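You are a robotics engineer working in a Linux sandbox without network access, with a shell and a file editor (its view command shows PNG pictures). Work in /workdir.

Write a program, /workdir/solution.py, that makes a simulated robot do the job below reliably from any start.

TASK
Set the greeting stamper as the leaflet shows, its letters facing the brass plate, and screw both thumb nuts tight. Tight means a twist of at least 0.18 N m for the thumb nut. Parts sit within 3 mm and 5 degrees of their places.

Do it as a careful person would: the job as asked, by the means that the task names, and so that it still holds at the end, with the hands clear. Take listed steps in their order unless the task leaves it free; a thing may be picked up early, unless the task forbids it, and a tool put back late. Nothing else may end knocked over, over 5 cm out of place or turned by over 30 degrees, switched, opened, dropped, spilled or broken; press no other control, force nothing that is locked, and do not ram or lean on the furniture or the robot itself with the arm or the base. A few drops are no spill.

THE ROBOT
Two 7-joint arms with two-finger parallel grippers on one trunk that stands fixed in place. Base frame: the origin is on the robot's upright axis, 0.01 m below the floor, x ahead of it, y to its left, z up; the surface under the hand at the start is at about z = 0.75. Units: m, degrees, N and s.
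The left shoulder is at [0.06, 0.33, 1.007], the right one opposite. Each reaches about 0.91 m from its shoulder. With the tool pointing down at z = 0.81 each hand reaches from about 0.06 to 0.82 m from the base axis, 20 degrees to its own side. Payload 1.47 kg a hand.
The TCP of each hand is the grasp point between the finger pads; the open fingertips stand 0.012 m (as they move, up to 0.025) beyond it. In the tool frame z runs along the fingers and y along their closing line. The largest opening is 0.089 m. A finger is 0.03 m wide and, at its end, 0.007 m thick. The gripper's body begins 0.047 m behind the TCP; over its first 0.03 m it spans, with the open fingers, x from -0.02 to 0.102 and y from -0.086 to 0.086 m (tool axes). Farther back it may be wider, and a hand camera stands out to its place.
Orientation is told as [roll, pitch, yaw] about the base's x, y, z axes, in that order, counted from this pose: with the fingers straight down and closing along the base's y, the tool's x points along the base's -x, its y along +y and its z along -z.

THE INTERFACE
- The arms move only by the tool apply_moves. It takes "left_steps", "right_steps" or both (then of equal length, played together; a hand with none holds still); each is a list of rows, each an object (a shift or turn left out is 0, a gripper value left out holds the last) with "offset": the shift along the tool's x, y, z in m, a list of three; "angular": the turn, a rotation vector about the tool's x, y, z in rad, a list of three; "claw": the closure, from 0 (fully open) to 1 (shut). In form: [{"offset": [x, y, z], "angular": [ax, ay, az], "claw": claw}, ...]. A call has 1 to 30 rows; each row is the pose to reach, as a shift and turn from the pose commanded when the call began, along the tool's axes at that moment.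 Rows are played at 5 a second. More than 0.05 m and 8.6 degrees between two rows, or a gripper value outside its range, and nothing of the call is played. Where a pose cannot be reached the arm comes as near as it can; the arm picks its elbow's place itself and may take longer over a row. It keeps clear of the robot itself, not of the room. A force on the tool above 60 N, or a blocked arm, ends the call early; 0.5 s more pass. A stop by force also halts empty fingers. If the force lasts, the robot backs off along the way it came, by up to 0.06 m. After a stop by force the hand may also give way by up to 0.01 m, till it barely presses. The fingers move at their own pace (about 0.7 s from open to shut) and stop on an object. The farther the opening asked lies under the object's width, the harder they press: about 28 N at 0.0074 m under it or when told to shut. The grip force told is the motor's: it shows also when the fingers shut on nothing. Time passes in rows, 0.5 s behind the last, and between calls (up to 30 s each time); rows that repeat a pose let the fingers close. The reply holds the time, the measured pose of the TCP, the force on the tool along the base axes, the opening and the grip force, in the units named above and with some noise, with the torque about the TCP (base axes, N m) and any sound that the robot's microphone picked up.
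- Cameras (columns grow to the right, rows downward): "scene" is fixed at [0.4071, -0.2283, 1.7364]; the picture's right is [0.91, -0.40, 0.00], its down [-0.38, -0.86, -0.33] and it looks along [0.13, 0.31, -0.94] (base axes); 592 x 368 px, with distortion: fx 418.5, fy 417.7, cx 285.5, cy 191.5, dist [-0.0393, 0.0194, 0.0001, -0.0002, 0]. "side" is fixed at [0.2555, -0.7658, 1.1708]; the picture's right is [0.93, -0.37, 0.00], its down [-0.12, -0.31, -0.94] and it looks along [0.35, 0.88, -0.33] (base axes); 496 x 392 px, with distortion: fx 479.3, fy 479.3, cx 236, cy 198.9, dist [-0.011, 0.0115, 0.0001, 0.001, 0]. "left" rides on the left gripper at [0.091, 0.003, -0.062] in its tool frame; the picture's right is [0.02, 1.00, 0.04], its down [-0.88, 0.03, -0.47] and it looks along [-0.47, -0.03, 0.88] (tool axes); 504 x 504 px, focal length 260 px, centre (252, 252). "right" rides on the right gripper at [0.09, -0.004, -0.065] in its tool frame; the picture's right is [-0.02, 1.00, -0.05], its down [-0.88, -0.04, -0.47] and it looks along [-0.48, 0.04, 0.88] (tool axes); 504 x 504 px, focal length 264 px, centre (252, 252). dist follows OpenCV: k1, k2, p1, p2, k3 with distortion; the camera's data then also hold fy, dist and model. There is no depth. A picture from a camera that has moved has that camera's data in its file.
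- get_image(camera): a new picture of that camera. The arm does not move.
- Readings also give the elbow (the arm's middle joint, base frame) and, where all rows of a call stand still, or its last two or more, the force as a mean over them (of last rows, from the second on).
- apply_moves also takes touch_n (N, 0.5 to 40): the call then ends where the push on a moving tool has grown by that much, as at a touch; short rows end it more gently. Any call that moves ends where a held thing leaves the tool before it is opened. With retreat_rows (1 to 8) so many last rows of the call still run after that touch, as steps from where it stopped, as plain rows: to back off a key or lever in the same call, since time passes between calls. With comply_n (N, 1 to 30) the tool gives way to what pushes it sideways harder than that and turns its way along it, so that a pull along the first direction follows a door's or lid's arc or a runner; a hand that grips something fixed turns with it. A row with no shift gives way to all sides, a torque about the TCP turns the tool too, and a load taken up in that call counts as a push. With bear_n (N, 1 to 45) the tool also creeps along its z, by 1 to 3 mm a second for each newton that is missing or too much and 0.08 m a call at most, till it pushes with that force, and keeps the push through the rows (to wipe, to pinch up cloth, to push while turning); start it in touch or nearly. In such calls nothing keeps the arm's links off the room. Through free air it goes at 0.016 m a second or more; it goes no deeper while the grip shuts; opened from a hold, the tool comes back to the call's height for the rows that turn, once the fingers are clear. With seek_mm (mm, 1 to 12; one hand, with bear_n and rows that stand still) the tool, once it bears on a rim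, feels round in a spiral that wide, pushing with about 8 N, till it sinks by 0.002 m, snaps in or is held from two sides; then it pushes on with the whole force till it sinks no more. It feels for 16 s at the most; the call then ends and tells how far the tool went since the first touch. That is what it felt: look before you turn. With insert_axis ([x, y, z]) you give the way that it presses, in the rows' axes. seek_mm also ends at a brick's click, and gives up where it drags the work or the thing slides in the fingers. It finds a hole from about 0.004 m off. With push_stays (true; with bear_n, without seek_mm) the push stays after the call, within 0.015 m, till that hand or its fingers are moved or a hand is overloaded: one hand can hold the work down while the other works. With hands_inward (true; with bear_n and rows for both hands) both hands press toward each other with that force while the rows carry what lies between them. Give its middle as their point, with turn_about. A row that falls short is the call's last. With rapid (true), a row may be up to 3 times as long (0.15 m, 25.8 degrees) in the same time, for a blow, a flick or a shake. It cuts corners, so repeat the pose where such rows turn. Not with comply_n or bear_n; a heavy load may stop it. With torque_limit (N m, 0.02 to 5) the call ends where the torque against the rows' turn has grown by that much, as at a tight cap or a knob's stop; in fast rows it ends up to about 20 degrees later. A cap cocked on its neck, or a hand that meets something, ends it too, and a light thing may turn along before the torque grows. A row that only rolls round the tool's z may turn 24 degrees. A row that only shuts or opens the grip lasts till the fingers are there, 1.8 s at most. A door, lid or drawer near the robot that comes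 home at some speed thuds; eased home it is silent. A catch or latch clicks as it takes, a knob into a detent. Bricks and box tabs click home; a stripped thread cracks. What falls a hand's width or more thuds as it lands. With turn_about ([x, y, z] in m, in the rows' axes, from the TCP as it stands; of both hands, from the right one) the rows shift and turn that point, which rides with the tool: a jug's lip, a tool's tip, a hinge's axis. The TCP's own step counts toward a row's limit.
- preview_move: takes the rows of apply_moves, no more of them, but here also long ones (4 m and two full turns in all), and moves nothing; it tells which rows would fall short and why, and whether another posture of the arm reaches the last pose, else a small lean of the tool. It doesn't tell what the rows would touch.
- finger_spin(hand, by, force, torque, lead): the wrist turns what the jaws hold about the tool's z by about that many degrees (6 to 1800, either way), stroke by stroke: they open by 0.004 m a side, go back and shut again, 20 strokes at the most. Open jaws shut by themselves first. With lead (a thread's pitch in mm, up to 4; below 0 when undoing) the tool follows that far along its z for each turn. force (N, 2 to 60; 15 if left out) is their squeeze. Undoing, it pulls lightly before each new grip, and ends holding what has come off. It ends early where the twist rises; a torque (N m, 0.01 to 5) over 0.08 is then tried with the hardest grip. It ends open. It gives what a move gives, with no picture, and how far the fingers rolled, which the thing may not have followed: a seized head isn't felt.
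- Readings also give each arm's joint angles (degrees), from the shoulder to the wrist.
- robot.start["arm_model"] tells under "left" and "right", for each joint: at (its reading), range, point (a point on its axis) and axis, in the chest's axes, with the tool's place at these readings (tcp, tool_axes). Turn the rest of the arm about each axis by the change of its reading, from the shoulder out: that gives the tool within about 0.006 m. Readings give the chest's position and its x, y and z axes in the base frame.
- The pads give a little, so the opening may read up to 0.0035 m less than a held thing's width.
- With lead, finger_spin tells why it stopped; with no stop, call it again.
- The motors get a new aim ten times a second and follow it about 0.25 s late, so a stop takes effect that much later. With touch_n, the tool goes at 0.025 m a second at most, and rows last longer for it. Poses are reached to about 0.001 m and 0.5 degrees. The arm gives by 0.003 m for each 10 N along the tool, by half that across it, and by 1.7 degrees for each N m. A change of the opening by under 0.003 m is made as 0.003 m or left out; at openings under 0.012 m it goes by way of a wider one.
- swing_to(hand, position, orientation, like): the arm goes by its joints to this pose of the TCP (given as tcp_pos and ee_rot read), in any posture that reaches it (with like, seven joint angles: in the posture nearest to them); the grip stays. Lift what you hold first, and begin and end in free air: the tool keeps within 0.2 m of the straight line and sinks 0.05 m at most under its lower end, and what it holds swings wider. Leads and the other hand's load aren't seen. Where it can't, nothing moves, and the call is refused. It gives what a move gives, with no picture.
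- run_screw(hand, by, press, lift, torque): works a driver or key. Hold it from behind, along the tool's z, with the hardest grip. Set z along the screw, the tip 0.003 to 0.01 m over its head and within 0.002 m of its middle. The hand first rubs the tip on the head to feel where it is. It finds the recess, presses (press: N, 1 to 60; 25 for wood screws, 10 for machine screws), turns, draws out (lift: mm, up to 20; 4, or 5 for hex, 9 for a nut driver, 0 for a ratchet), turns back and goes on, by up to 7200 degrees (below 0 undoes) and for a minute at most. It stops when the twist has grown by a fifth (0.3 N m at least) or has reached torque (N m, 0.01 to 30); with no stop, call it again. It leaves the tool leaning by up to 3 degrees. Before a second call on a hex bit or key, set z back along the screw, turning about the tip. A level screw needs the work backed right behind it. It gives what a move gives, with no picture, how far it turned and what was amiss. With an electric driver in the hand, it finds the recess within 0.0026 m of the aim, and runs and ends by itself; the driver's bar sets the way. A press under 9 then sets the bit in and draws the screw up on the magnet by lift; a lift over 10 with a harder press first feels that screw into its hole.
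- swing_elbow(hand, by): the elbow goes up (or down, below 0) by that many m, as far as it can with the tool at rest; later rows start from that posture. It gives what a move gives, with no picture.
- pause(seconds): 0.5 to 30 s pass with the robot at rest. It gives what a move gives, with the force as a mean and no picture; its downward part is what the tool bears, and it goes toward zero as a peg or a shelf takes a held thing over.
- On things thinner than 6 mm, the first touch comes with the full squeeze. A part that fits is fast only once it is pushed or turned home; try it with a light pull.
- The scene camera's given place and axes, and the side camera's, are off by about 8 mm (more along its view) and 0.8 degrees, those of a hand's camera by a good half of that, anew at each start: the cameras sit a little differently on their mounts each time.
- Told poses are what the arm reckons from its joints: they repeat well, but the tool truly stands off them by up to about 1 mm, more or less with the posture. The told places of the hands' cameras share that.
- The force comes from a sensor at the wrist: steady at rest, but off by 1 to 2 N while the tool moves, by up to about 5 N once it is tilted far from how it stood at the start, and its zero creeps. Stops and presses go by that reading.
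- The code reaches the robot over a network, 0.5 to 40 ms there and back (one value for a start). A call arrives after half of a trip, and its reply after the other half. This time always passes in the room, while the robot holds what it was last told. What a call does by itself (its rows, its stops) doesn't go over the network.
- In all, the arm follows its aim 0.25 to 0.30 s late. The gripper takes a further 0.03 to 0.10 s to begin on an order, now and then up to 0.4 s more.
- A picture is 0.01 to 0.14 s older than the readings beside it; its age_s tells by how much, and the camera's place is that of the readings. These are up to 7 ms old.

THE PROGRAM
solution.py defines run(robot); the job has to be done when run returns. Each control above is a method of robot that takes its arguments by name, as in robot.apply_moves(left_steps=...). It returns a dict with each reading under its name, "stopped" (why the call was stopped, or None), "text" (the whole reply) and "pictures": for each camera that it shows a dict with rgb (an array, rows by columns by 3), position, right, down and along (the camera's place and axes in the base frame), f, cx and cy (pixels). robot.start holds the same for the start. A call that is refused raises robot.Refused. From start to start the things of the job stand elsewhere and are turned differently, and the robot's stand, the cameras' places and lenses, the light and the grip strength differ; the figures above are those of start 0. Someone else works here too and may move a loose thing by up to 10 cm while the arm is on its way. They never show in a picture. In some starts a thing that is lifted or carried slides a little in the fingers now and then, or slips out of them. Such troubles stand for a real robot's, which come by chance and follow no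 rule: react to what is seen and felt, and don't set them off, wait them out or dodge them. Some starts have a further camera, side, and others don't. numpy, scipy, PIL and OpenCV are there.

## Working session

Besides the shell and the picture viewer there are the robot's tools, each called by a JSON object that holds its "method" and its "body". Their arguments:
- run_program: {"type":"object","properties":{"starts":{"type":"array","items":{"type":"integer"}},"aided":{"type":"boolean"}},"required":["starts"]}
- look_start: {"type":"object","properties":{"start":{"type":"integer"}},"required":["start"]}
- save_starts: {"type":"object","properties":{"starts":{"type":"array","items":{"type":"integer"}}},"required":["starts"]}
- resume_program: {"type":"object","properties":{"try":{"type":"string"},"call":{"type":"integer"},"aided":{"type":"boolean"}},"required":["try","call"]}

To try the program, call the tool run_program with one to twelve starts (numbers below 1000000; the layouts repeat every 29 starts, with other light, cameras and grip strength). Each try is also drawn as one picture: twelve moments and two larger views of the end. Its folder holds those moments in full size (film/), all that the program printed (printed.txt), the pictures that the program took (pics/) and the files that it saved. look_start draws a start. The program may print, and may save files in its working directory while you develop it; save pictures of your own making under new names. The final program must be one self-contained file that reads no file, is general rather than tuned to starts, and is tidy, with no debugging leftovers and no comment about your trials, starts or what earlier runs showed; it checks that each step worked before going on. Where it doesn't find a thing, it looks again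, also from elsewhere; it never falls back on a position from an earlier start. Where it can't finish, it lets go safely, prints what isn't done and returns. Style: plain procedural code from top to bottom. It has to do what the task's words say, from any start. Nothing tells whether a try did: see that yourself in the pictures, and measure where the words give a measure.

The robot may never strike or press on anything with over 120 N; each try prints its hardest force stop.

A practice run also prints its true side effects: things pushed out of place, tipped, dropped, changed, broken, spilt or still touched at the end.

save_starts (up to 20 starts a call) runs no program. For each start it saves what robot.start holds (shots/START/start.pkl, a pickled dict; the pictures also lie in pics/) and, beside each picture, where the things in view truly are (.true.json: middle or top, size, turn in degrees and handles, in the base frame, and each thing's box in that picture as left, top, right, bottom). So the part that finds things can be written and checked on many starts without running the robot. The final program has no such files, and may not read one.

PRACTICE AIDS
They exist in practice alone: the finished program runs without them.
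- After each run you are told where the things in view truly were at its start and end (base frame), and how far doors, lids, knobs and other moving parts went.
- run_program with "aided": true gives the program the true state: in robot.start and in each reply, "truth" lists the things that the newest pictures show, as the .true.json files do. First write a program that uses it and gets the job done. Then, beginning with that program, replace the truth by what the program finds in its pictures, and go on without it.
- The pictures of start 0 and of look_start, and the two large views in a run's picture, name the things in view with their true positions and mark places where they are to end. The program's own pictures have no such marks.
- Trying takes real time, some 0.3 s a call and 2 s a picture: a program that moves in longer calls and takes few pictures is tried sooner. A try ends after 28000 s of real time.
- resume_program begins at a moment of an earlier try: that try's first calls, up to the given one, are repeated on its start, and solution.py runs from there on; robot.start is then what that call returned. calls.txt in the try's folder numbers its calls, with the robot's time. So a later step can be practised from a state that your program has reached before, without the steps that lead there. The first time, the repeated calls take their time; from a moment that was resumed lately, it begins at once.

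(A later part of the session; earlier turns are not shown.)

```bash
cd /workdir && cat src/p3.py && cat src/p5.py
```

```text
# ---------------------------------------------------------------- pictures and edge fitting

def told_camera(picture):
    pose = shift(*np.array(picture["position"]) * 1000)
    axes = np.array([picture["right"], picture["down"], picture["along"]]).T
    pose[:3, :3] = Rotation.from_matrix(axes).as_matrix()
    return pose


def make_view(job, hand, picture):
    smooth = cv2.GaussianBlur(np.asarray(picture["rgb"], np.float32), (0, 0), 0.7)
    return {"hand": hand, "tool": told_camera(picture) @ inv(job["told_camera"][hand]),
            "opening": opening_of(job, hand), "image": smooth,
            "focal": picture["f"], "centre": np.array([picture["cx"], picture["cy"]]) - 0.5}


def take_view(job, hand):
    job["reply"] = job["robot"].pause(seconds=0.5)
    return make_view(job, hand, job["robot"].get_image(camera=hand)["pictures"][hand])


def camera_of(job, view):
    return view["tool"] @ job["camera"][view["hand"]]


def to_pixels(view, points):
    """Pixels of points given in the camera's own frame."""
    return points[..., :2] / np.maximum(points[..., 2:], 1) * view["focal"] + view["centre"]


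def project(job, view, points):
    return to_pixels(view, apply(inv(camera_of(job, view)), points))


def on_plane(job, view, pixel, height):
    """Where the ray through a pixel meets the level plane at this height."""
    camera = camera_of(job, view)
    ray = camera[:3, :3] @ np.r_[(pixel - view["centre"]) / view["focal"], 1]
    return camera[:3, 3] + ray * (height - camera[2, 3]) / min(ray[2], -1e-3)


def lookup(image, pixels):
    """The image's values at a two-dimensional array of pixels."""
    pixels = pixels.astype(np.float32)
    return cv2.remap(image, pixels[..., 0], pixels[..., 1], cv2.INTER_LINEAR, borderMode=cv2.BORDER_REPLICATE)


def in_sight(job, view, points, solids=(), margin=1.5):
    """Which points lie in the picture, hidden neither by the hand nor by the solids."""
    pixels = project(job, view, points)
    inside = (pixels.min(1) > 5) & (pixels < np.array(view["image"].shape[1::-1]) - 6).all(1)
    hand = [(view["tool"] @ pose, half, rounded) for pose, half, rounded in hand_solids(view["opening"])]
    inside[inside] = ~hidden(camera_of(job, view)[:3, 3], points[inside], hand + list(solids), margin)
    return inside


def visible_edges(job, view, name, pose):
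    """The part's edge samples, at nominal size, that this view shows. A fitted cover's count as the frame's."""
    shape = SHAPES[kind_of(name)]
    eye = apply(inv(pose), camera_of(job, view)[:3, 3]) / job["scale"]
    samples = [shape["edges"]]
    for x, radius, (low, high), count in shape["barrels"]:
        for side in (-1, 1):
            a = np.arctan2(eye[1], eye[0] - x) + side * np.arccos(min(1, radius / np.hypot(eye[0] - x, eye[1])))
            foot = (x + radius * np.cos(a), radius * np.sin(a))
            samples.append(line(foot + (low,), foot + (high,), count))
    samples = np.vstack(samples)
    samples = samples[~hidden(eye, samples[:, :3], shape["solids"], -0.3)]
    margin = 0 if any(name == held for held, _ in job["held"].values()) else 1.5
    samples = samples[in_sight(job, view, apply(pose, samples[:, :3] * job["scale"]), other_solids(job, name), margin)]
    if name == "frame" and "cover" in job["fitted"]:
        on_cover = visible_edges(job, view, "cover", pose @ job["fitted"]["cover"])
        samples = np.vstack([samples, on_cover + [0, 0, COVER_SEAT, 0, 0, 0]])
    return samples


def trace(view, samples, poses):
    """Pixels and unit tangents of edge samples, for a stack of poses in the camera's frame."""
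    rotations = np.swapaxes(poses[:, :3, :3], 1, 2)
    points = samples[:, :3] @ rotations + poses[:, None, :3, 3]
    pixels = to_pixels(view, points)
    return pixels, unit(to_pixels(view, points + samples[:, 3:] @ rotations) - pixels)


def nearest_edges(view, pixels, tangents, reach):
    """Search across each sample for an edge. Returns its pixel, the normal and whether there is one."""
    normals = tangents[:, ::-1] * [1, -1]
    steps = np.arange(-reach - 1, reach + 1.01, 0.5)
    across = pixels[:, None] + normals[:, None] * steps[:, None]
    profile = np.mean([lookup(view["image"], across + tangents[:, None] * t) for t in (-1, 0, 1)], 0)
    slope = norm(profile[:, 2:] - profile[:, :-2], axis=2)
    peaks = (slope[:, 1:-1] >= slope[:, 2:]) & (slope[:, 1:-1] >= slope[:, :-2])
    best = np.argmax(np.sqrt(slope[:, 1:-1]) * peaks * np.exp(-0.6 * (steps[2:-2] / reach) ** 2), 1)
    index = np.arange(len(pixels))
    before, top, after = (slope[index, best + k] for k in range(3))
    offsets = steps[best + 2] + 0.25 * np.clip((before - after) / np.minimum(before - 2 * top + after, -1e-6), -1, 1)
    return pixels + normals * offsets[:, None], normals, peaks[index, best] & (top > 4.5)


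def edge_clarity(image, pixels, tangents, span=1.5):
    """From -1 to 1, how clearly the image shows an edge along each tangent."""
    across, along = (norm(lookup(image, pixels + way) - lookup(image, pixels - way), axis=2)
                     for way in (tangents[..., ::-1] * [span, -span], tangents * span))
    return np.tanh((across - along) / 35)


def search_edges(sights, place, trials):
    """Of the trial parameters, those that put the samples on the clearest edges.

    `sights` lists (view, samples); `place` maps a stack of parameters to a stack of poses for each sight.
    """
    softened = [cv2.GaussianBlur(view["image"], (0, 0), 0.9) for view, _ in sights]
    scores = [sum(edge_clarity(image, *trace(view, samples, poses)).sum(1)
                  for (view, samples), image, poses in zip(sights, softened, place(batch)))
              for batch in np.array_split(trials, 1 + len(trials) // 1500)]
    return trials[np.argmax(np.concatenate(scores))]


def fit_edges(sights, place, start, spread, reaches=(4, 3, 2, 1.5)):
    """Robust least squares on the edges, each parameter held to zero by its spread.

    Returns the parameters and the share of the samples that lie on an edge.
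    """
    values, stiffness = np.array(start, float), 1 / np.maximum(spread, 1e-4) ** 2
    for reach in reaches:
        stack = values + np.vstack([np.zeros(len(values)), np.eye(len(values)) * 0.01])
        misses = []
        for (view, samples), poses in zip(sights, place(stack)):
            pixels, tangents = trace(view, samples, poses)
            edges, normals, found = nearest_edges(view, pixels[0], tangents[0], reach)
            misses.append(((pixels - edges) * normals).sum(2)[:, found])
        misses = np.hstack(misses)
        slopes, change = (misses[1:] - misses[0]) / 0.01, np.zeros(len(values))
        for _ in range(10):
            weighted = slopes / (1 + ((misses[0] + change @ slopes) / (0.35 * reach)) ** 2) ** 2
            change = -np.linalg.solve(weighted @ slopes.T + np.diag(stiffness),
                                      weighted @ misses[0] + stiffness * values)
        values += change
    return values, np.sum(np.abs(misses[0] + change @ slopes) < 0.8) / sum(len(s) for _, s in sights)


def trial_grid(ranges, steps):
    axes = [np.linspace(-r, r, 2 * int(np.ceil(r / step)) + 1) for r, step in zip(ranges, steps)]
    return np.stack(np.meshgrid(*axes), -1).reshape(-1, len(axes))


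def fit_part(job, views, name, pose, ranges, spread, axes=None):
    """Fit a part's pose to the views. Returns the pose and the share of its edges that were found.

    It is sought within `ranges` and refined within `spread`: six values each, along and about `axes`.
    What the search finds counts only if it fits clearly better than the pose as given.
    """
    axes = shift(*pose[:3, 3]) if axes is None else axes
    sized = inv(axes) @ pose @ np.diag([job["scale"]] * 3 + [1])

    def sighted(values):
        sights = [(view, visible_edges(job, view, name, axes @ nudge(values) @ inv(axes) @ pose)) for view in views]
        sights = [(view, samples) for view, samples in sights if len(samples) >= 15]
        cameras = [inv(camera_of(job, view)) @ axes for view, _ in sights]
        return sights, lambda stack: [camera @ nudge(stack) @ sized for camera in cameras]

    def refined(values):
        sights, place = sighted(values)
        return fit_edges(sights, place, values, np.array(spread)) if sights else (values, 0.0)

    values, quality = refined(np.zeros(6))
    sights, place = sighted(np.zeros(6))
    if sights and any(ranges):
        step = min(norm(camera_of(job, view)[:3, 3] - pose[:3, 3]) / view["focal"] for view in views) * 2.5
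        angle_step = np.degrees(step / (85 if kind_of(name) in ("frame", "cover") else 16))
        found, found_quality = refined(search_edges(sights, place, trial_grid(ranges, [step] * 3 + [angle_step] * 3)))
        if found_quality > quality + 0.03:
            values, quality = found, found_quality
    return axes @ nudge(values) @ inv(axes) @ pose, quality


def finger_sights(views):
    """The fingers' outlines, each in the mean of all the views with that opening."""
    sights = []
    for state, opening in (("open", FULL_OPENING), ("shut", 0)):
        alike = [view for view in views if abs(view["opening"] - opening) < 1]
        if alike:
            merged = dict(alike[0], image=np.mean([view["image"] for view in alike], 0))
            sights.append((merged, np.vstack([FINGER_EDGES[state], FINGER_EDGES[state] * [1, -1, 1, 1, -1, 1]])))
    return sights


def calibrate_on_fingers(job, hand, views):
    """Find how the camera truly sits on the hand from where it sees the fingers."""
    sights, told = finger_sights(views), job["told_camera"][hand]

    def place(stack):
        return [inv(nudge(stack) @ told)] * len(sights)

    values = search_edges(sights, place, trial_grid((13, 13, 15, 0, 0, 0), [1.0] * 6))
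    values, quality = fit_edges(sights, place, values, np.array([5, 5, 5, 0.8, 0.5, 0.8]))
    if quality > 0.6:
        job["camera"][hand], job["finger_sights"][hand] = nudge(values) @ told, sights
    return quality > 0.6


# ---------------------------------------------------------------- choosing grasps
# A grip is the tool's pose in the part's frame. job["held"][hand] is the part's name and its pose in the tool frame.

APPROACH = 45
FINGER_GAP = 6
WOUND_BACK = {"left": 320, "right": 170}


def grips_for(job, name):
    """The ways to hold a loose part, as (awkwardness, grip, width), the plainest first.

    It is taken across its head or, if small and tumbled, end to end.
    A bite tells how far its middle lies beside the pads' middle and how far the fingertips reach past it.
    """
    kind, scale, upright = kind_of(name), job["scale"], job["parts"][name][2, 2] > 0.99
    height, length, yaw_step, bites = {"block": (HEAD_MIDDLE, BLOCK_TOP, 90, ((0, 5), (7, 5), (10, 5), (10, 1))),
                                       "nut": (8.2, 13, 15, ((0, 4), (6, 4), (10, 4), (14.2, 2.8))),
                                       "cover": (45, 0, 15, ((0, 10), (8, 6)))}[kind]
    holds = [(0.2 * abs(wrap(yaw - 90, 180)) * (kind == "cover"), shift(z=height * scale) @ turn(z=yaw),
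              {"block": 22 if yaw % 180 else 28, "nut": 26, "cover": 30}[kind]) for yaw in range(0, 360, yaw_step)]
    if length and not upright:
        holds += [(30, shift(z=length * scale / 2) @ turn(x=angle), length) for angle in (-90, 90)]
    pitches = range(-60, 61, 10) if upright and kind != "block" else np.arange(-180, 180, 7.5)
    bites = sorted({(side * offset, depth) for offset, depth in bites for side in (-1, 1)})
    grips, body = [], solids_of(job, name, np.eye(4))[1:2]
    for (cost, hold, width), pitch, (offset, depth) in itertools.product(holds, pitches, bites):
        grip = hold @ turn(y=pitch) @ DOWN @ shift(offset, 0, depth * scale - fingertip(width * scale))
        if kind != "cover" or clearance(apply(grip, gripper_points(width + 2 * FINGER_GAP)), body) > 3:
            grips.append((cost + abs(pitch) + 1.5 * abs(offset) + 30 / depth, grip, width * scale))
    return sorted(grips, key=lambda grip: grip[0])


def frame_grip(job, yaw, along, pitch):
    """A way to hold the frame across its base, as (awkwardness, grip, width)."""
    width = 46 * job["scale"]
    tips = shift(along * job["scale"], 0, 4 + 16 * np.sin(np.radians(abs(pitch))))
    grip = turn(z=yaw) @ tips @ turn(y=pitch) @ DOWN @ shift(z=-fingertip(width))
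    return 0.3 * abs(pitch) + 0.1 * abs(along), grip, width


def room_for(job, hand, tool, width, solids):
    """The hand's clearance when it takes or lets go of something at this tool pose; zero if it can't be there.

    More is asked of a plan than of a hand that already holds the part.
    """
    if tool[2, 2] > -0.48 or not reachable(job, hand, tool):
        return 0.0
    shut, spread = (hand_points(job, hand, opening) for opening in (width, width + 2 * FINGER_GAP))
    room, least = clearance(apply(tool, shut), solids), 0.2 if hand in job["held"] else 1.5
    if room > least:
        room = min(room, clearance(apply(tool, np.vstack([spread, spread - 22 * UP])), solids))
    return room if room > least else 0.0


def seats_for(job, name, seat):
    """The poses, alike by the part's symmetry, at which it enters a seat given in the frame's own axes."""
    yaws = {"nut": range(0, 360, 10), "cover": (0, 180)}.get(kind_of(name), (0,))
    return [job["parts"]["frame"] @ seat @ turn(z=yaw) for yaw in yaws]


def best_entry(job, hand, name, seat, grip, width):
    """The seat's pose that suits this grip best and what it costs, or None if the grip can't seat the part."""
    lean = norm(lean_of(-grip[:3, 2]))
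    if lean > {"nut": 4, "cover": 32, "block": 24}[kind_of(name)] or (name in NUTS and norm(grip[:2, 3]) > 2):
        return None
    solids = other_solids(job, name) + job["furniture"]
    roll = WOUND_BACK[hand] if name in NUTS else 180
    for pose in sorted(seats_for(job, name, seat), key=lambda pose: abs(posture(job, hand, pose @ grip)[3] - roll)):
        room = room_for(job, hand, pose @ grip, width, solids)
        if room:
            return pose, 12 / room + 0.1 * max(posture(job, hand, pose @ grip)[1] - 560, 0)
    return None


def free_grips(job, name, pose, grips):
    """Yield those of the grips with which a hand can take the part from this pose, as (cost, hand, grip, width).

    A grip that was tried at that very place before costs more, so that a failure isn't repeated.
    """
    others = other_solids(job, name)
    for (cost, grip, width), hand in itertools.product(grips, SIDE):
        tool = pose @ grip
        room = room_for(job, hand, tool, width, others + job["furniture"])
        if room:
            beside = clearance(apply(tool, gripper_points(round(width + 2 * FINGER_GAP))), others)
            stretch = max(posture(job, hand, tool)[1] - 560, 0)
            repeats = sum(np.less(apart(tool, tried), (12, 25)).all() for tried in job["tried"].get(name, ()))
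            yield cost + 12 / room + 60 / beside + 0.1 * stretch + 50 * repeats, hand, grip, width


def nearer_hand(job, point):
    return min(SIDE, key=lambda hand: norm(point - job["shoulder"][hand]))


def free_spots(job, name, seat):
    """Places on the board to set a part down, handy for the hand that will seat it, as (cost, place)."""
    board, half = job["board"]
    target = apply(job["parts"]["frame"], seat[:3, 3])
    shoulder, solids = job["shoulder"][nearer_hand(job, target)], other_solids(job, name)
    places = apply(board, trial_grid((*(half - 30), 0), (20, 20, 1)) + UP * job["board_top"])
    spots = [(max(norm((place - shoulder)[:2]), 580) + 0.1 * norm(place - target), place)
             for place in places if clearance(place[None], solids) >= 40]
    return sorted(spots, key=lambda spot: spot[0])


def resting_faces(job, hand, name, grip, width):
    """Yield the ways to set down a part held like this, the most upright first, as (cost, pose over the origin).

    Leaning fingers may leave it a little tilted and, a flat nut, a few mm short of the board, to settle by itself.
    """
    outline = surface_points(solids_of(job, name, np.eye(4)), 9)
    tilts = {"block": (0, 12, 90, 115, 180), "nut": (0, 25, 90, 180),
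             "cover": (0, 20, 90) if abs(grip[0, 1]) > 0.99 else (0,)}[kind_of(name)]
    axes = np.eye(3)[:2] if abs(grip[2, 1]) > 0.5 else [unit(grip[:3, 1] * [1, 1, 0])]
    for angle, axis in itertools.product(sorted({side * tilt for tilt in tilts for side in (-1, 1)}, key=abs), axes):
        face = turn(*angle * axis)
        tool, foot = face @ grip, apply(face, outline)[:, 2].min()
        settling = max(foot + 1.6 - apply(tool, hand_points(job, hand, width))[:, 2].min(), 0)
        if tool[2, 2] < -0.48 and abs(tool[2, 1]) < 0.2 and settling <= 6 * (name in NUTS) + 2 * (hand in job["held"]):
            yield 500 * (1 - face[2, 2]) + 10 * settling, shift(z=settling - foot) @ face


def can_be_righted(job, pose, solids):
    """Can a hand lean far enough over the head of a part that lies like this to stand it up?"""
    tool = shift(*pose[:3, 3] + 20 * UP) @ turn(z=bearing(pose[:3, 2])) @ shift(40) @ turn(y=60) @ DOWN
    return pose[2, 2] > 0.5 or any(room_for(job, hand, tool, 30, solids) for hand in SIDE)


def best_stop(job, hand, name, grip, width, spots):
    """Where and how to set down a part held like this, upright if possible, as (cost, pose); or None."""
    others, outline = other_solids(job, name), surface_points(solids_of(job, name, np.eye(4)), 9)
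    yaws = np.array([turn(z=yaw) for yaw in range(0, 360, 15)])
    spots = [spot for spot in spots if norm((spot[1] - job["shoulder"][hand])[:2]) < 850]
    for (face_cost, face), (cost, place) in itertools.product(resting_faces(job, hand, name, grip, width), spots):
        poses = [pose for pose in shift(*place) @ yaws @ face
                 if reachable(job, hand, pose @ grip) and board_margin(job, apply(pose, outline)).min() > 8]
        poses.sort(key=lambda pose: (not can_be_righted(job, pose, others), abs(posture(job, hand, pose @ grip)[3] - 90)))
        for pose in poses:
            if (clearance(apply(pose, outline), others) > 28 and room_for(job, hand, pose @ grip, width, others) > 10
                    and room_for(job, hand, pose @ grip, width, job["furniture"])):
                return cost + face_cost + 100 * (not can_be_righted(job, pose, others)), pose
    return None


def choose_grip(job, name, seat, straight=True):
    """A hand, grip and width that take the part straight to its seat or else to a better place; or None."""
    pose = shift(z=max(-ground_gap(job, name, job["parts"][name]), 0)) @ job["parts"][name]
    options = sorted(free_grips(job, name, pose, grips_for(job, name)), key=lambda option: option[0])
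    plans = []
    for cost, hand, grip, width in options if straight else ():
        if plans and cost > min(plan[0] for plan in plans):
            break
        entry = best_entry(job, hand, name, seat, grip, width)
        if entry:
            plans.append((cost + entry[1], hand, grip, width))
    if not plans:
        spots = free_spots(job, name, seat)
        for cost, hand, grip, width in options:
            stop = best_stop(job, hand, name, grip, width, spots)
            if stop:
                plans.append((cost + stop[0], hand, grip, width))
                if stop[1][2, 2] > 0.9 and len(plans) >= 6:
                    break
    return min(plans, key=lambda plan: plan[0])[1:] if plans else None


# ---------------------------------------------------------------- handling the parts

def creep(job, hand, target, step, force=4):
    """Move slowly until the target or a touch. Returns how far short of the target the tool stopped."""
    glide(job, hand, target, step=step, touch_n=force)
    return apart(tool_pose(job, hand), target)[0]


def let_go(job, hand):
    """Open the fingers a little, draw them back along their length and open them fully."""
    set_opening(job, hand, opening_of(job, hand) + 2 * FINGER_GAP)
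    if hand in job["held"]:
        name, in_hand = job["held"].pop(hand)
        put(job, name, tool_pose(job, hand) @ in_hand)
    glide(job, hand, job["aim"][hand] @ shift(z=-30), step=6)
    rise(job, hand, max(job["board_top"] + 125 - job["aim"][hand][2, 3], 10))
    set_opening(job, hand, FULL_OPENING)


def pick(job, hand, name, grip, width):
    """Look at the part once more from close by, then go down and grip it. True if the fingers hold it."""
    pose = job["parts"][name]
    job["tried"].setdefault(name, []).append(pose @ grip)
    views = look_from(job, hand, pose @ grip @ shift(z=-APPROACH))
    yaw_range = 0 if name in NUTS else 3
    if views:
        pose, quality = fit_part(job, views, name, pose, (3, 3, 0, 0, 0, yaw_range), (3, 3, 0.3, 0, 0, yaw_range))
    if not views or quality < 0.42:
        return False
    put(job, name, pose)
    set_opening(job, hand, width + 2 * FINGER_GAP)
    glide(job, hand, pose @ grip @ shift(z=-25), step=8)
    if creep(job, hand, pose @ grip, 2.5) > 2.5:
        glide(job, hand, job["aim"][hand] @ shift(z=-APPROACH), step=10)
        set_opening(job, hand, FULL_OPENING)
        return False
    if not -5 < set_opening(job, hand, max(width - 12, 0)) - width < 2:
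        set_opening(job, hand, width + FINGER_GAP)
        let_go(job, hand)
        return False
    in_hand = inv(tool_pose(job, hand)) @ pose
    centring = shift(y=-apply(in_hand, grip[:3, 3])[1])
    job["held"][hand], job["grip_width"] = (name, moved_to(inv(grip), (centring @ in_hand)[:3, 3])), width
    return True


def still_held(job, hand):
    return opening_of(job, hand) > job["grip_width"] - 7


def check_hold(job, hand, view):
    """Measure how the part sits in the fingers, where it can slide and swivel. False if it isn't seen there."""
    name, in_hand = job["held"][hand]
    expected, axes = view["tool"] @ in_hand, view["tool"] @ shift(*middle_of(job, name, in_hand))
    swivel = 3 * (name == "cover")
    pose, quality = fit_part(job, [view], name, expected, (0,) * 6, (0.5, 0.1, 0.1, 0.2, 0.2, swivel + 0.3), axes)
    slid, slid_quality = fit_part(job, [view], name, expected, (7, 0, 9, 0, 24, swivel),
                                  (9, 0.1, 9, swivel + 0.3, 20, swivel + 0.3), axes)
    distance, angle = apart(expected, slid)
    if slid_quality > quality + (0 if distance > 2.5 or angle > 4.5 else 0.12):
        pose, quality = slid, slid_quality
    if quality > 0.45:
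        job["held"][hand], job["parts"][name] = (name, inv(view["tool"]) @ pose), pose
    return quality > 0.45 and still_held(job, hand)


def refit_frame(job, views, reach=4):
    """Update the frame's pose from new views. False if it isn't near where it was."""
    pose = moved_to(job["parts"]["frame"], [*job["parts"]["frame"][:2, 3], job["board_top"]])
    pose, quality = fit_part(job, views, "frame", pose, (reach, reach, 0, 0, 0, reach * 0.7), (10, 10, 1, 0, 0, 10))
    if quality > 0.45:
        put(job, "frame", pose)
    return quality > 0.45


def set_aside(job, hand, seat):
    """Set the held part down on a free spot from which it can be taken anew."""
    name, in_hand = job["held"][hand]
    stop = best_stop(job, hand, name, inv(in_hand), job["grip_width"], free_spots(job, name, seat))
    if stop and still_held(job, hand):
        tool = stop[1] @ inv(in_hand)
        if travel(job, hand, shift(z=60) @ tool) and creep(job, hand, shift(z=8) @ tool, 5) < 2:
            creep(job, hand, shift(z=-3) @ tool, 1)
    let_go(job, hand)


def line_up(job, hand, seat, height):
    """Hover with the held part over its seat and look at both. Returns the tool pose that seats it, or None."""
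    name, looked = held_by(job, hand), False
    for _ in range(4):
        grip = inv(job["held"][hand][1])
        entry = best_entry(job, hand, name, seat, grip, job["grip_width"])
        if entry is None or looked:
            return entry and entry[0] @ grip
        hover = shift(z=height) @ entry[0] @ grip
        if norm((hover - job["aim"][hand])[:2, 3]) < 10 and hover[2, 3] < job["aim"][hand][2, 3] + 3:
            glide(job, hand, moved_to(hover, np.r_[hover[:2, 3], job["aim"][hand][2, 3]]))
            arrived = not glide(job, hand, hover, step=8)
        else:
            arrived = travel(job, hand, hover)
        view = take_view(job, hand)
        if not (check_hold(job, hand, view) and arrived):
            break
        looked = refit_frame(job, [view])
        if not looked and not confirm_frame(job):
            break
    return None


def insert(job, hand, seat, depth):
    """Lower the held part this deep into its seat, trying again where it lands on the rim. True if it is home."""
    high = job["board_top"] + 70 - apply(job["parts"]["frame"], seat[:3, 3])[2]
    if line_up(job, hand, seat, max(high, depth + 20)) is None:
        return False
    for x, y in ((0, 0), (0, 0), (1, 0), (-1, 0), (0, 1), (0, -1)):
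        tool = line_up(job, hand, seat, depth + 5)
        if tool is None:
            return False
        tool = tool @ shift(x, y)
        glide(job, hand, shift(z=depth + 3) @ tool, step=1)
        creep(job, hand, shift(z=-1.5) @ tool, min(depth / 4, 1.2), force=10)
        if tool_pose(job, hand)[2, 3] - tool[2, 3] < 3 and still_held(job, hand):
            return True
        rise(job, hand, tool[2, 3] + depth + 5 - job["aim"][hand][2, 3])
    return False


def is_seated(job, name, seat, hands=SIDE):
    """Look from the plate's side whether the part sits in its seat, and a block with its letter to the front.

    If so, it is noted as fitted: a nut at the height at which it is seen on its stud.
    """
    pose = job["parts"][name]
    if apart(pose, job["parts"]["frame"] @ seat)[0] > 8:
        return False
    views = view_facing(job, middle_of(job, name, pose), -job["parts"]["frame"][:3, 1], 75, hands)
    if not views or not refit_frame(job, views):
        return False
    wanted, travel_range = min(seats_for(job, name, seat), key=lambda other: apart(other, pose)[1]), 2 * (name in NUTS)
    pose, quality = fit_part(job, views, name, wanted, (0, 0, travel_range, 0, 0, 0), (1, 0.3, 2, 1, 1, 1),
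                             moved_to(job["parts"]["frame"], wanted[:3, 3]))
    distance, angle = apart(pose, wanted)
    faces_front = name not in BLOCKS or (lettering_misfit(job, views, name, pose)
                                         < min(lettering_misfit(job, views, name, pose @ turn(z=180)), 0.5))
    if quality < 0.45 or distance > 2 + travel_range or angle > 4 or not faces_front:
        return False
    job["fitted"][name] = shift(z=(pose - wanted)[2, 3] * (name in NUTS)) @ seat
    put(job, "frame", job["parts"]["frame"])
    return True
```

```bash
cd /workdir && cat src/p5b.py src/p6.py src/dev.py src/x2.py
```

```text
# ---------------------------------------------------------------- turning the nuts
# Twists are in N m. The frame is so light that it would turn along, so the other hand holds it.

THREAD_PITCH = 1.0
STROKE, SHORT_STROKE = 150, 14
BEAR_DOWN = 1.5
SNUG, TIGHT, TIGHTEN_TO = 0.12, 0.18, 0.28


def rolled_from(job, hand, start):
    """How far the tool has turned clockwise from this pose."""
    return (bearing((inv(start) @ job["aim"][hand])[:3, 0]) + 60) % 360 - 60


def stroke(job, hand, start, goal, step, **options):
    """Turn the held nut on, following its thread, to this angle from the start pose. Returns why it stopped, or None."""
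    angle = rolled_from(job, hand, start)
    poses = [start @ turn(z=a) @ shift(z=BEAR_DOWN + THREAD_PITCH * a / 360)
             for a in np.linspace(angle, goal, 2 + int(abs(goal - angle) / step))]
    return play(job, hand, poses, pressing=True, **options)


def start_thread(job, hand):
    """Give a nut that was just set on its stud a first twist, so that it stays on."""
    start = job["aim"][hand]
    room = 150 + SIDE[hand] * (posture(job, hand, start)[3] - 180)
    stroke(job, hand, start, min(STROKE, room), 19, torque_limit=TIGHT)
    play(job, hand, [job["aim"][hand] @ shift(z=-BEAR_DOWN)])


def wind_back(job, hand, start):
    """Let go of the nut, roll back to the start pose and grip again. Returns the twist read with nothing held."""
    play(job, hand, [job["aim"][hand] @ shift(z=-BEAR_DOWN)] * 2, job["grip_width"] + 2 * FINGER_GAP)
    play(job, hand, [start @ turn(z=a) for a in np.linspace(rolled_from(job, hand, start), 0, 9)] + [start] * 2)
    idle = job["reply"][hand + "_moment"][2]
    set_opening(job, hand, job["grip_width"] - 12)
    return idle


def turns_left(job, name):
    """How many turns the nut still stands above the level cover."""
    return (job["fitted"][name][2, 3] - NUT_SEAT * job["scale"]) / THREAD_PITCH


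def spin_nut(job, hand, name, turns):
    """Screw the held nut on until it is tight, by so many turns at the most. Returns the greatest twist that it bore.

    Near the cover it goes on in short strokes, until the twist is ample or grows no more because the pads slip.
    """
    start, remaining, twists, finished = job["aim"][hand], 360 * turns, [0.0], False
    while not finished and remaining > SHORT_STROKE:
        idle, goal = wind_back(job, hand, start), min(STROKE, remaining)
        if max(twists[-5:]) < SNUG and turns_left(job, name) > 0.9:
            stroke(job, hand, start, goal - SHORT_STROKE, 19, torque_limit=TIGHT)
        while not finished and rolled_from(job, hand, start) < goal - SHORT_STROKE / 2:
            blocked = stroke(job, hand, start, rolled_from(job, hand, start) + SHORT_STROKE, 5.5)
            twists.append(job["reply"][hand + "_moment"][2] - idle)
            slipping = max(twists) >= TIGHT and np.argmax(twists) < len(twists) - 20
            finished = blocked or slipping or twists[-1] >= TIGHTEN_TO or not still_held(job, hand)
        angle = rolled_from(job, hand, start)
        sinking = shift(z=-THREAD_PITCH * np.clip(turns_left(job, name), 0, angle / 360))
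        start, job["fitted"][name], remaining = sinking @ start, sinking @ job["fitted"][name], remaining - goal
    return max(twists)


def screw_down(job, name, turns):
    """Hold the frame's far end with one hand and screw the nut on with the other. Returns the twist that it bore."""
    hand, twist = nearer_hand(job, job["parts"][name][:3, 3]), 0.0
    _, grip, width = frame_grip(job, 180 * (job["fitted"][name][0, 3] > 0), 76, 45)
    if not pick(job, OTHER[hand], "frame", grip, width):
        confirm_frame(job)
        return twist
    pose, (_, grip, width) = job["parts"][name], grips_for(job, name)[0]
    tool = upright_tool(job, hand, apply(pose, grip[:3, 3]) + UP, WOUND_BACK[hand])
    if pick(job, hand, name, inv(pose) @ tool, width):
        twist = spin_nut(job, hand, name, turns)
        let_go(job, hand)
    park(job, hand)
    let_go(job, OTHER[hand])
    return twist


# ---------------------------------------------------------------- the job

def begin(robot):
    start = robot.start
    job = {"robot": robot, "reply": start, "scale": 1.0, "board_top": 750.0, "parts": {}, "fitted": {}, "held": {},
           "grey": {hand: np.full(3, 115.0) for hand in SIDE}, "finger_sights": {}, "told_camera": {}, "shoulder": {},
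           "examined": set(), "tried": {}, "twists": dict.fromkeys(NUTS, 0.0)}
    job["aim"] = {hand: tool_pose(job, hand) for hand in SIDE}
    for hand in SIDE:
        picture = robot.get_image(camera=hand)["pictures"][hand]
        job["told_camera"][hand] = inv(job["aim"][hand]) @ told_camera(picture)
        job["shoulder"][hand] = 1000 * (np.array(start["chest position"]) + start["arm_model"][hand]["point"][0])
    job["camera"] = dict(job["told_camera"])
    update_furniture(job)
    return job


def study_table(job):
    """Calibrate the cameras and find the board, the frame, the leaflet and, roughly, the loose parts."""
    views = []
    for hand in SIDE:
        park(job, hand)
        seen = survey(job, hand)
        set_opening(job, hand, 0)
        shut = take_view(job, hand)
        set_opening(job, hand, FULL_OPENING)
        if not calibrate_on_fingers(job, hand, seen + [shut]):
            return False
        views += seen
    if not find_board(job, views):
        return False
    job["parts"], job["scale"] = {}, 1.0
    for rough in likely_poses(job, views, "frame")[:4]:
        pose, scale, quality = size_up_frame(job, views, rough)
        if quality > 0.6:
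            job["parts"]["frame"], job["scale"], job["board_top"] = pose, scale, pose[2, 3]
            break
    if "frame" not in job["parts"] or not find_board(job, views) or not find_leaflet(job, views):
        return False
    update_furniture(job)
    note_loose_parts(job, views)
    return True


def study_frame(job):
    """Look all round the frame with each hand that reaches it, to refine the cameras' seats and the parts' scale."""
    middle = middle_of(job, "frame", job["parts"]["frame"])
    pose = None
    for hand in sorted(SIDE, key=lambda hand: hand == nearer_hand(job, middle)):
        for views in views_around(job, middle, 100, [hand]):
            pose = calibrate_on_frame(job, hand, views, job["parts"]["frame"]) if len(views) == 3 else None
    if pose is not None:
        job["parts"]["frame"], job["board_top"] = pose, pose[2, 3]
        update_furniture(job)
    return pose is not None


def find_plate(job):
    """Tell on which long side of the frame the brass plate is, and turn the frame's axes to match."""
    pose = job["parts"]["frame"]
    views = [view for side in (-1, 1) for view in view_facing(job, pose[:3, 3], side * pose[:3, 1], 85)]
    if len(views) < 2 or not refit_frame(job, views):
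        return False
    poses = [job["parts"]["frame"] @ turn(z=yaw) for yaw in (0, 180)]
    scores = [plate_score(job, views, pose) for pose in poses]
    put(job, "frame", poses[np.argmax(scores)])
    return np.ptp(scores) > 0.08


def confirm_frame(job):
    """Make sure of the frame's pose, seeking it anew if it has been moved."""
    frame = job["parts"]["frame"]
    views = view_facing(job, frame[:3, 3], -frame[:3, 1], 130)
    return refit_frame(job, views, 10) or (locate(job, "frame") and find_plate(job))


def stretch_to(job, frame):
    """How far from the nearer shoulder the farthest of the frame's pockets and studs lies."""
    seats = apply(frame, [(x * job["scale"], 0, 0) for x in POCKETS + STUDS])
    return np.min([norm((seats - job["shoulder"][hand])[:, :2], axis=1) for hand in SIDE], 0).max()


def slide_frame(job, target):
    """Grip the frame's base and slide it to the target, or part of the way. True if it is found there afterwards."""
    frame = job["parts"]["frame"]
    grips = [frame_grip(job, *way) for way in itertools.product((0, 180), range(-76, 77, 38), range(-45, 46, 15))]
    options = sorted(free_grips(job, "frame", frame, grips), key=lambda option: option[0])
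    solids = other_solids(job, "frame", *job["fitted"]) + job["furniture"]
    way, swing = (target - frame)[:3, 3], bearing((inv(frame) @ target)[:3, 0])
    count = 2 + int(max(norm(way) / 3, abs(swing) / 2))
    route = [shift(*way * t) @ frame @ turn(z=swing * t) for t in np.linspace(0, 1, count)]
    for length, (_, hand, grip, width) in itertools.product((count, count // 2 + 1, count // 4 + 1), options):
        if all(room_for(job, hand, pose @ grip, width, solids) for pose in route[length - 1::-4]):
            if pick(job, hand, "frame", grip, width):
                lifted = shift(z=1) @ job["aim"][hand] @ inv(frame @ grip)
                poses = [lifted @ pose @ grip for pose in route[:length]]
                play(job, hand, poses + [shift(z=-1) @ poses[-1]], touch_n=15)
                let_go(job, hand)
            break
    return confirm_frame(job)


def draw_nearer(job):
    """If the hands can't work upright all over the frame, slide it nearer along a free way."""
    for _ in range(4):
        frame = job["parts"]["frame"]
        if stretch_to(job, frame) < 702:
            return True
        outline, solids = surface_points(solids_of(job, "frame", frame)[:1], 9), other_solids(job, "frame", *job["fitted"])
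        ways = sorted(trial_grid((160, 160, 0), (8, 8, 1)),
                      key=lambda way: norm(way) + 3 * max(stretch_to(job, shift(*way) @ frame), 688))
        way = next((way for way in ways if board_margin(job, outline + way).min() > 0
                    and all(clearance(outline + way * t, solids) > 12 * t for t in (1, 0.6, 0.3))), None)
        if way is None or not slide_frame(job, shift(*way) @ frame):
            return False
    return stretch_to(job, job["parts"]["frame"]) < 702


def centre_frame(job):
    """Slide the frame to lie crosswise before the robot, so that each hand has one end to itself."""
    for _ in range(5):
        frame = job["parts"]["frame"]
        places = [shift(x, 0, frame[2, 3]) @ turn(z=np.copysign(90, frame[1, 0])) for x in range(600, 700, 5)]
        target = max(places, key=lambda pose: min(board_margin(job, apply(pose, [(-100, 0, 0), (100, 0, 0)])).min(), 50))
        distance, angle = apart(frame, target)
        if distance < 20 and angle < 10:
            return True
        if not slide_frame(job, target):
            return False
    return False


def read_order(job):
    for hand, pose in leaflet_viewpoints(job):
        for view in look_from(job, hand, pose):
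            order = read_leaflet(job, view)
            if order:
                return order
    return None


def fit_in(job, name, seat):
    """Bring a part to its seat, regrasping on the way as need be. True once it is seen there."""
    rim = FRAME_TOP + BLOCK_SEAT if name in BLOCKS else STUD_TOP
    for _ in range(10):
        if name not in job["examined"] and not locate(job, name):
            return False
        if is_seated(job, name, seat):
            return True
        job["examined"].discard(name)
        draw_nearer(job)
        plan = choose_grip(job, name, seat)
        if plan is None or not pick(job, plan[0], name, *plan[1:]):
            continue
        hand = plan[0]
        if rise(job, hand, 25) or not insert(job, hand, seat, rim * job["scale"] - seat[2, 3]):
            set_aside(job, hand, seat)
            continue
        if name in NUTS:
            start_thread(job, hand)
        let_go(job, hand)
        if is_seated(job, name, seat, [hand]):
            return True
        confirm_frame(job)
    return False


def tighten_nuts(job):
    """Tighten the nuts in turn until both hold. One alone would tip the cover up, so the first stops short at first."""
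    for _ in range(4):
        if turns_left(job, NUTS[0]) > 1.3 and centre_frame(job):
            screw_down(job, NUTS[0], turns_left(job, NUTS[0]) - 0.8)
            is_seated(job, NUTS[0], job["fitted"][NUTS[0]])
    for count, name in enumerate(NUTS[::-1] * 4):
        if (count < 3 or job["twists"][name] < TIGHT + 0.02) and centre_frame(job):
            job["twists"][name] = max(job["twists"][name], screw_down(job, name, max(turns_left(job, name), 0) + 3))
    return min(job["twists"].values()) >= TIGHT


def assemble(job):
    """Do the job step by step. Returns what could not be done, or None."""
    if not any(study_table(job) and study_frame(job) and find_plate(job) for _ in range(3)):
        return "the frame and its brass plate were not found"
    order = read_order(job)
    if not order:
        return "the leaflet could not be read"
    for name in sorted(set(job["parts"]) - {"frame"}, key=lambda name: job["parts"][name][1, 3]):
        locate(job, name)
    seats = [(x, 0, BLOCK_SEAT) for x in POCKETS] + [(0, 0, COVER_SEAT)]
    for name, seat in zip(order + ["cover"], seats):
        if not fit_in(job, name, shift(*np.array(seat) * job["scale"])):
            return f"the {name} is not in its place"
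    nuts = sorted(NUTS, key=lambda name: job["parts"].get(name, DOWN)[1, 3] * job["parts"]["frame"][1, 0])
    for name, x in zip(nuts, STUDS):
        if not fit_in(job, name, shift(x * job["scale"], 0, THREAD_START * job["scale"])):
            return f"the {name} is not on its stud"
    if not tighten_nuts(job):
        return "the nuts are not both tight"
    for name in NUTS:
        if not is_seated(job, name, job["fitted"][name]) or turns_left(job, name) > 2:
            return f"the {name} was not seen to sit on the cover"
    return None


def run(robot):
    job = begin(robot)
    try:
        undone = assemble(job)
    except robot.Refused as refusal:
        undone = f"a move was refused ({refusal})"
    for hand in sorted(SIDE, key=lambda hand: held_by(job, hand) == "frame"):
        if held_by(job, hand) in ("frame", *job["fitted"]):
            let_go(job, hand)
        elif held_by(job, hand):
            set_aside(job, hand, np.eye(4))
        park(job, hand)
    if undone:
        print(f"Not done: {undone}. In place: {', '.join(job['fitted']) or 'nothing'}.")
    else:
        print("The stamper is set. The nuts bore {:.2f} and {:.2f} N m.".format(*job["twists"].values()))


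# ---- dev hooks
import sys,pickle,time,base64,zlib
np.set_printoptions(precision=2,suppress=True,linewidth=200)
DEV={'depth':0,'pics':0}
def brief(x):
    if isinstance(x,dict): return 'view%d'%x.get('n',-1) if 'image' in x else ''
    if isinstance(x,np.ndarray) and x.shape==(4,4):
        if x[2,2]<-0.3: l,y=lean_and_yaw(x@DOWN); t='v'
        else: l,y=lean_and_yaw(x); t='^'
        return '<%.1f %.1f %.1f %s%.1f,%.1f y%.1f>'%(*x[:3,3],t,l[0],l[1],y)
    if isinstance(x,(list,tuple)): return '('+' '.join(brief(y) for y in x[:7])+')'
    if isinstance(x,(float,np.floating)): return '%.2f'%x
    return str(x)[:90]
def traced(name,nargs):
    f=globals()[name]
    def g(*a,**k):
        DEV['depth']+=1;t=time.process_time()
        try: r=f(*a,**k)
        finally: DEV['depth']-=1
        job=a[0]
        if name=='fit_part' and sys._getframe(1).f_code.co_name=='refined': return r
        print('%4.0f'%job['reply'].get('clock',0)+' '*(1+DEV['depth'])+name,' '.join(brief(x) for x in a[1:1+nargs]),'->',brief(r),'[%.0fs]'%(time.process_time()-t) if time.process_time()-t>2 else '',EXTRA.get(name,lambda *a:'')(*a),flush=True)
        return r
    globals()[name]=g
EXTRA={'stroke':lambda job,hand,s,g:'%.0f '%g+brief(tool_pose(job,hand))+str(job['reply'][hand+'_force'])+str(job['reply'][hand+'_moment']),
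 'creep':lambda job,hand,*a:brief(tool_pose(job,hand))+str(job['reply'][hand+'_force']),
 'check_hold':lambda job,hand,*a:brief(job['held'][hand][1])+' w%.1f'%opening_of(job,hand),
 'pick':lambda job,hand,*a:brief(job['held'].get(hand))+' w%.1f'%opening_of(job,hand),
 'examine':lambda job,name,*a:brief(job['parts'].get(name)),
 'calibrate_on_frame':lambda job,*a:'%.4f'%job['scale']}
for n_,k_ in dict(study_table=0,spin_nut=3,screw_down=2,slide_frame=1,confirm_frame=0,calibrate_on_frame=1,find_plate=0,plate_score=0,read_order=0,examine=2,locate=1,choose_grip=1,pick=2,creep=2,fit_any_pose=2,check_hold=0,fit_part=2,set_aside=1,insert=1,is_seated=2,fit_in=1).items():
    if n_ in globals(): traced(n_,k_)
_tv=take_view
def take_view(job,hand):
    v=_tv(job,hand);DEV['pics']+=1;v['n']=DEV['pics'];DEV.setdefault('views',[]).append({k:x for k,x in v.items() if k!='image'});return v
_play=play
def play(job,hand,poses,opening=None,**o):
    r=_play(job,hand,poses,opening,**o)
    if r and 'as much as was asked' not in r: print('   STOP',hand,r[:150],brief(poses[-1]),brief(tool_pose(job,hand)),job['reply'][hand+'_joint angles'])
    for k in job['reply']:
        if 'sound' in k or 'heard' in k: print('   SOUND',job['reply'][k])
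    return r
def checkpoint(job,tag):
    J={k:v for k,v in job.items() if k not in('robot','finger_sights')};J['reply']={k:v for k,v in J['reply'].items() if k!='pictures'};J['views']=DEV.get('views')
    pickle.dump(J,open(tag+'.pkl','wb'));print('CHECKPOINT',tag,job['reply'].get('clock'))
def restore(robot,blob):
    job=pickle.loads(zlib.decompress(base64.b64decode(blob)));job['robot']=robot;job['reply']=robot.pause(seconds=0.5);return job
def tell(job,hand,pic=True):
    r=job['reply']
    print('  ',r['clock'],brief(tool_pose(job,hand)),'F',r[hand+'_force'],'M',r[hand+'_moment'],'w',r[hand+'_width'],r[hand+'_finger_force'],'j7',r[hand+'_joint angles'][6],'|',' / '.join(l for l in r['text'].split('\n') if not l.startswith(('left_','right_','chest','clock','truth')) and 'allow a turn' not in l)[:400])
    if pic:
        T=job['robot'].get_image(camera=hand).get('truth',[])
        print('     ',[(t['name'][-5:],t['centre'],t['yaw'],t.get('tilt')) for t in T if t['name'] in('stamper frame','thumb nut','stamper cover')])
_run=run;_begin=begin;_fit=fit_in;_stroke=stroke
def begin(robot):
    DEV['job']=_begin(robot);return DEV['job']
def fit_in(job,name,seat):
    checkpoint(job,name.split()[0]);return _fit(job,name,seat)
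_ro=read_order
def read_order(job):
    job['order']=job.get('order') or _ro(job);return job['order']
_tn=tighten_nuts
def tighten_nuts(job):
    checkpoint(job,'nuts');return _tn(job)
def stroke(job,hand,start,goal,step,**o):
    r=_stroke(job,hand,start,goal,step,**o)
    if step<10: print('~%.0f'%(100*job['reply'][hand+'_moment'][2]),end=' ')
    return r
def run(robot):
    try: _run(robot)
    finally: checkpoint(DEV['job'],'end')
```

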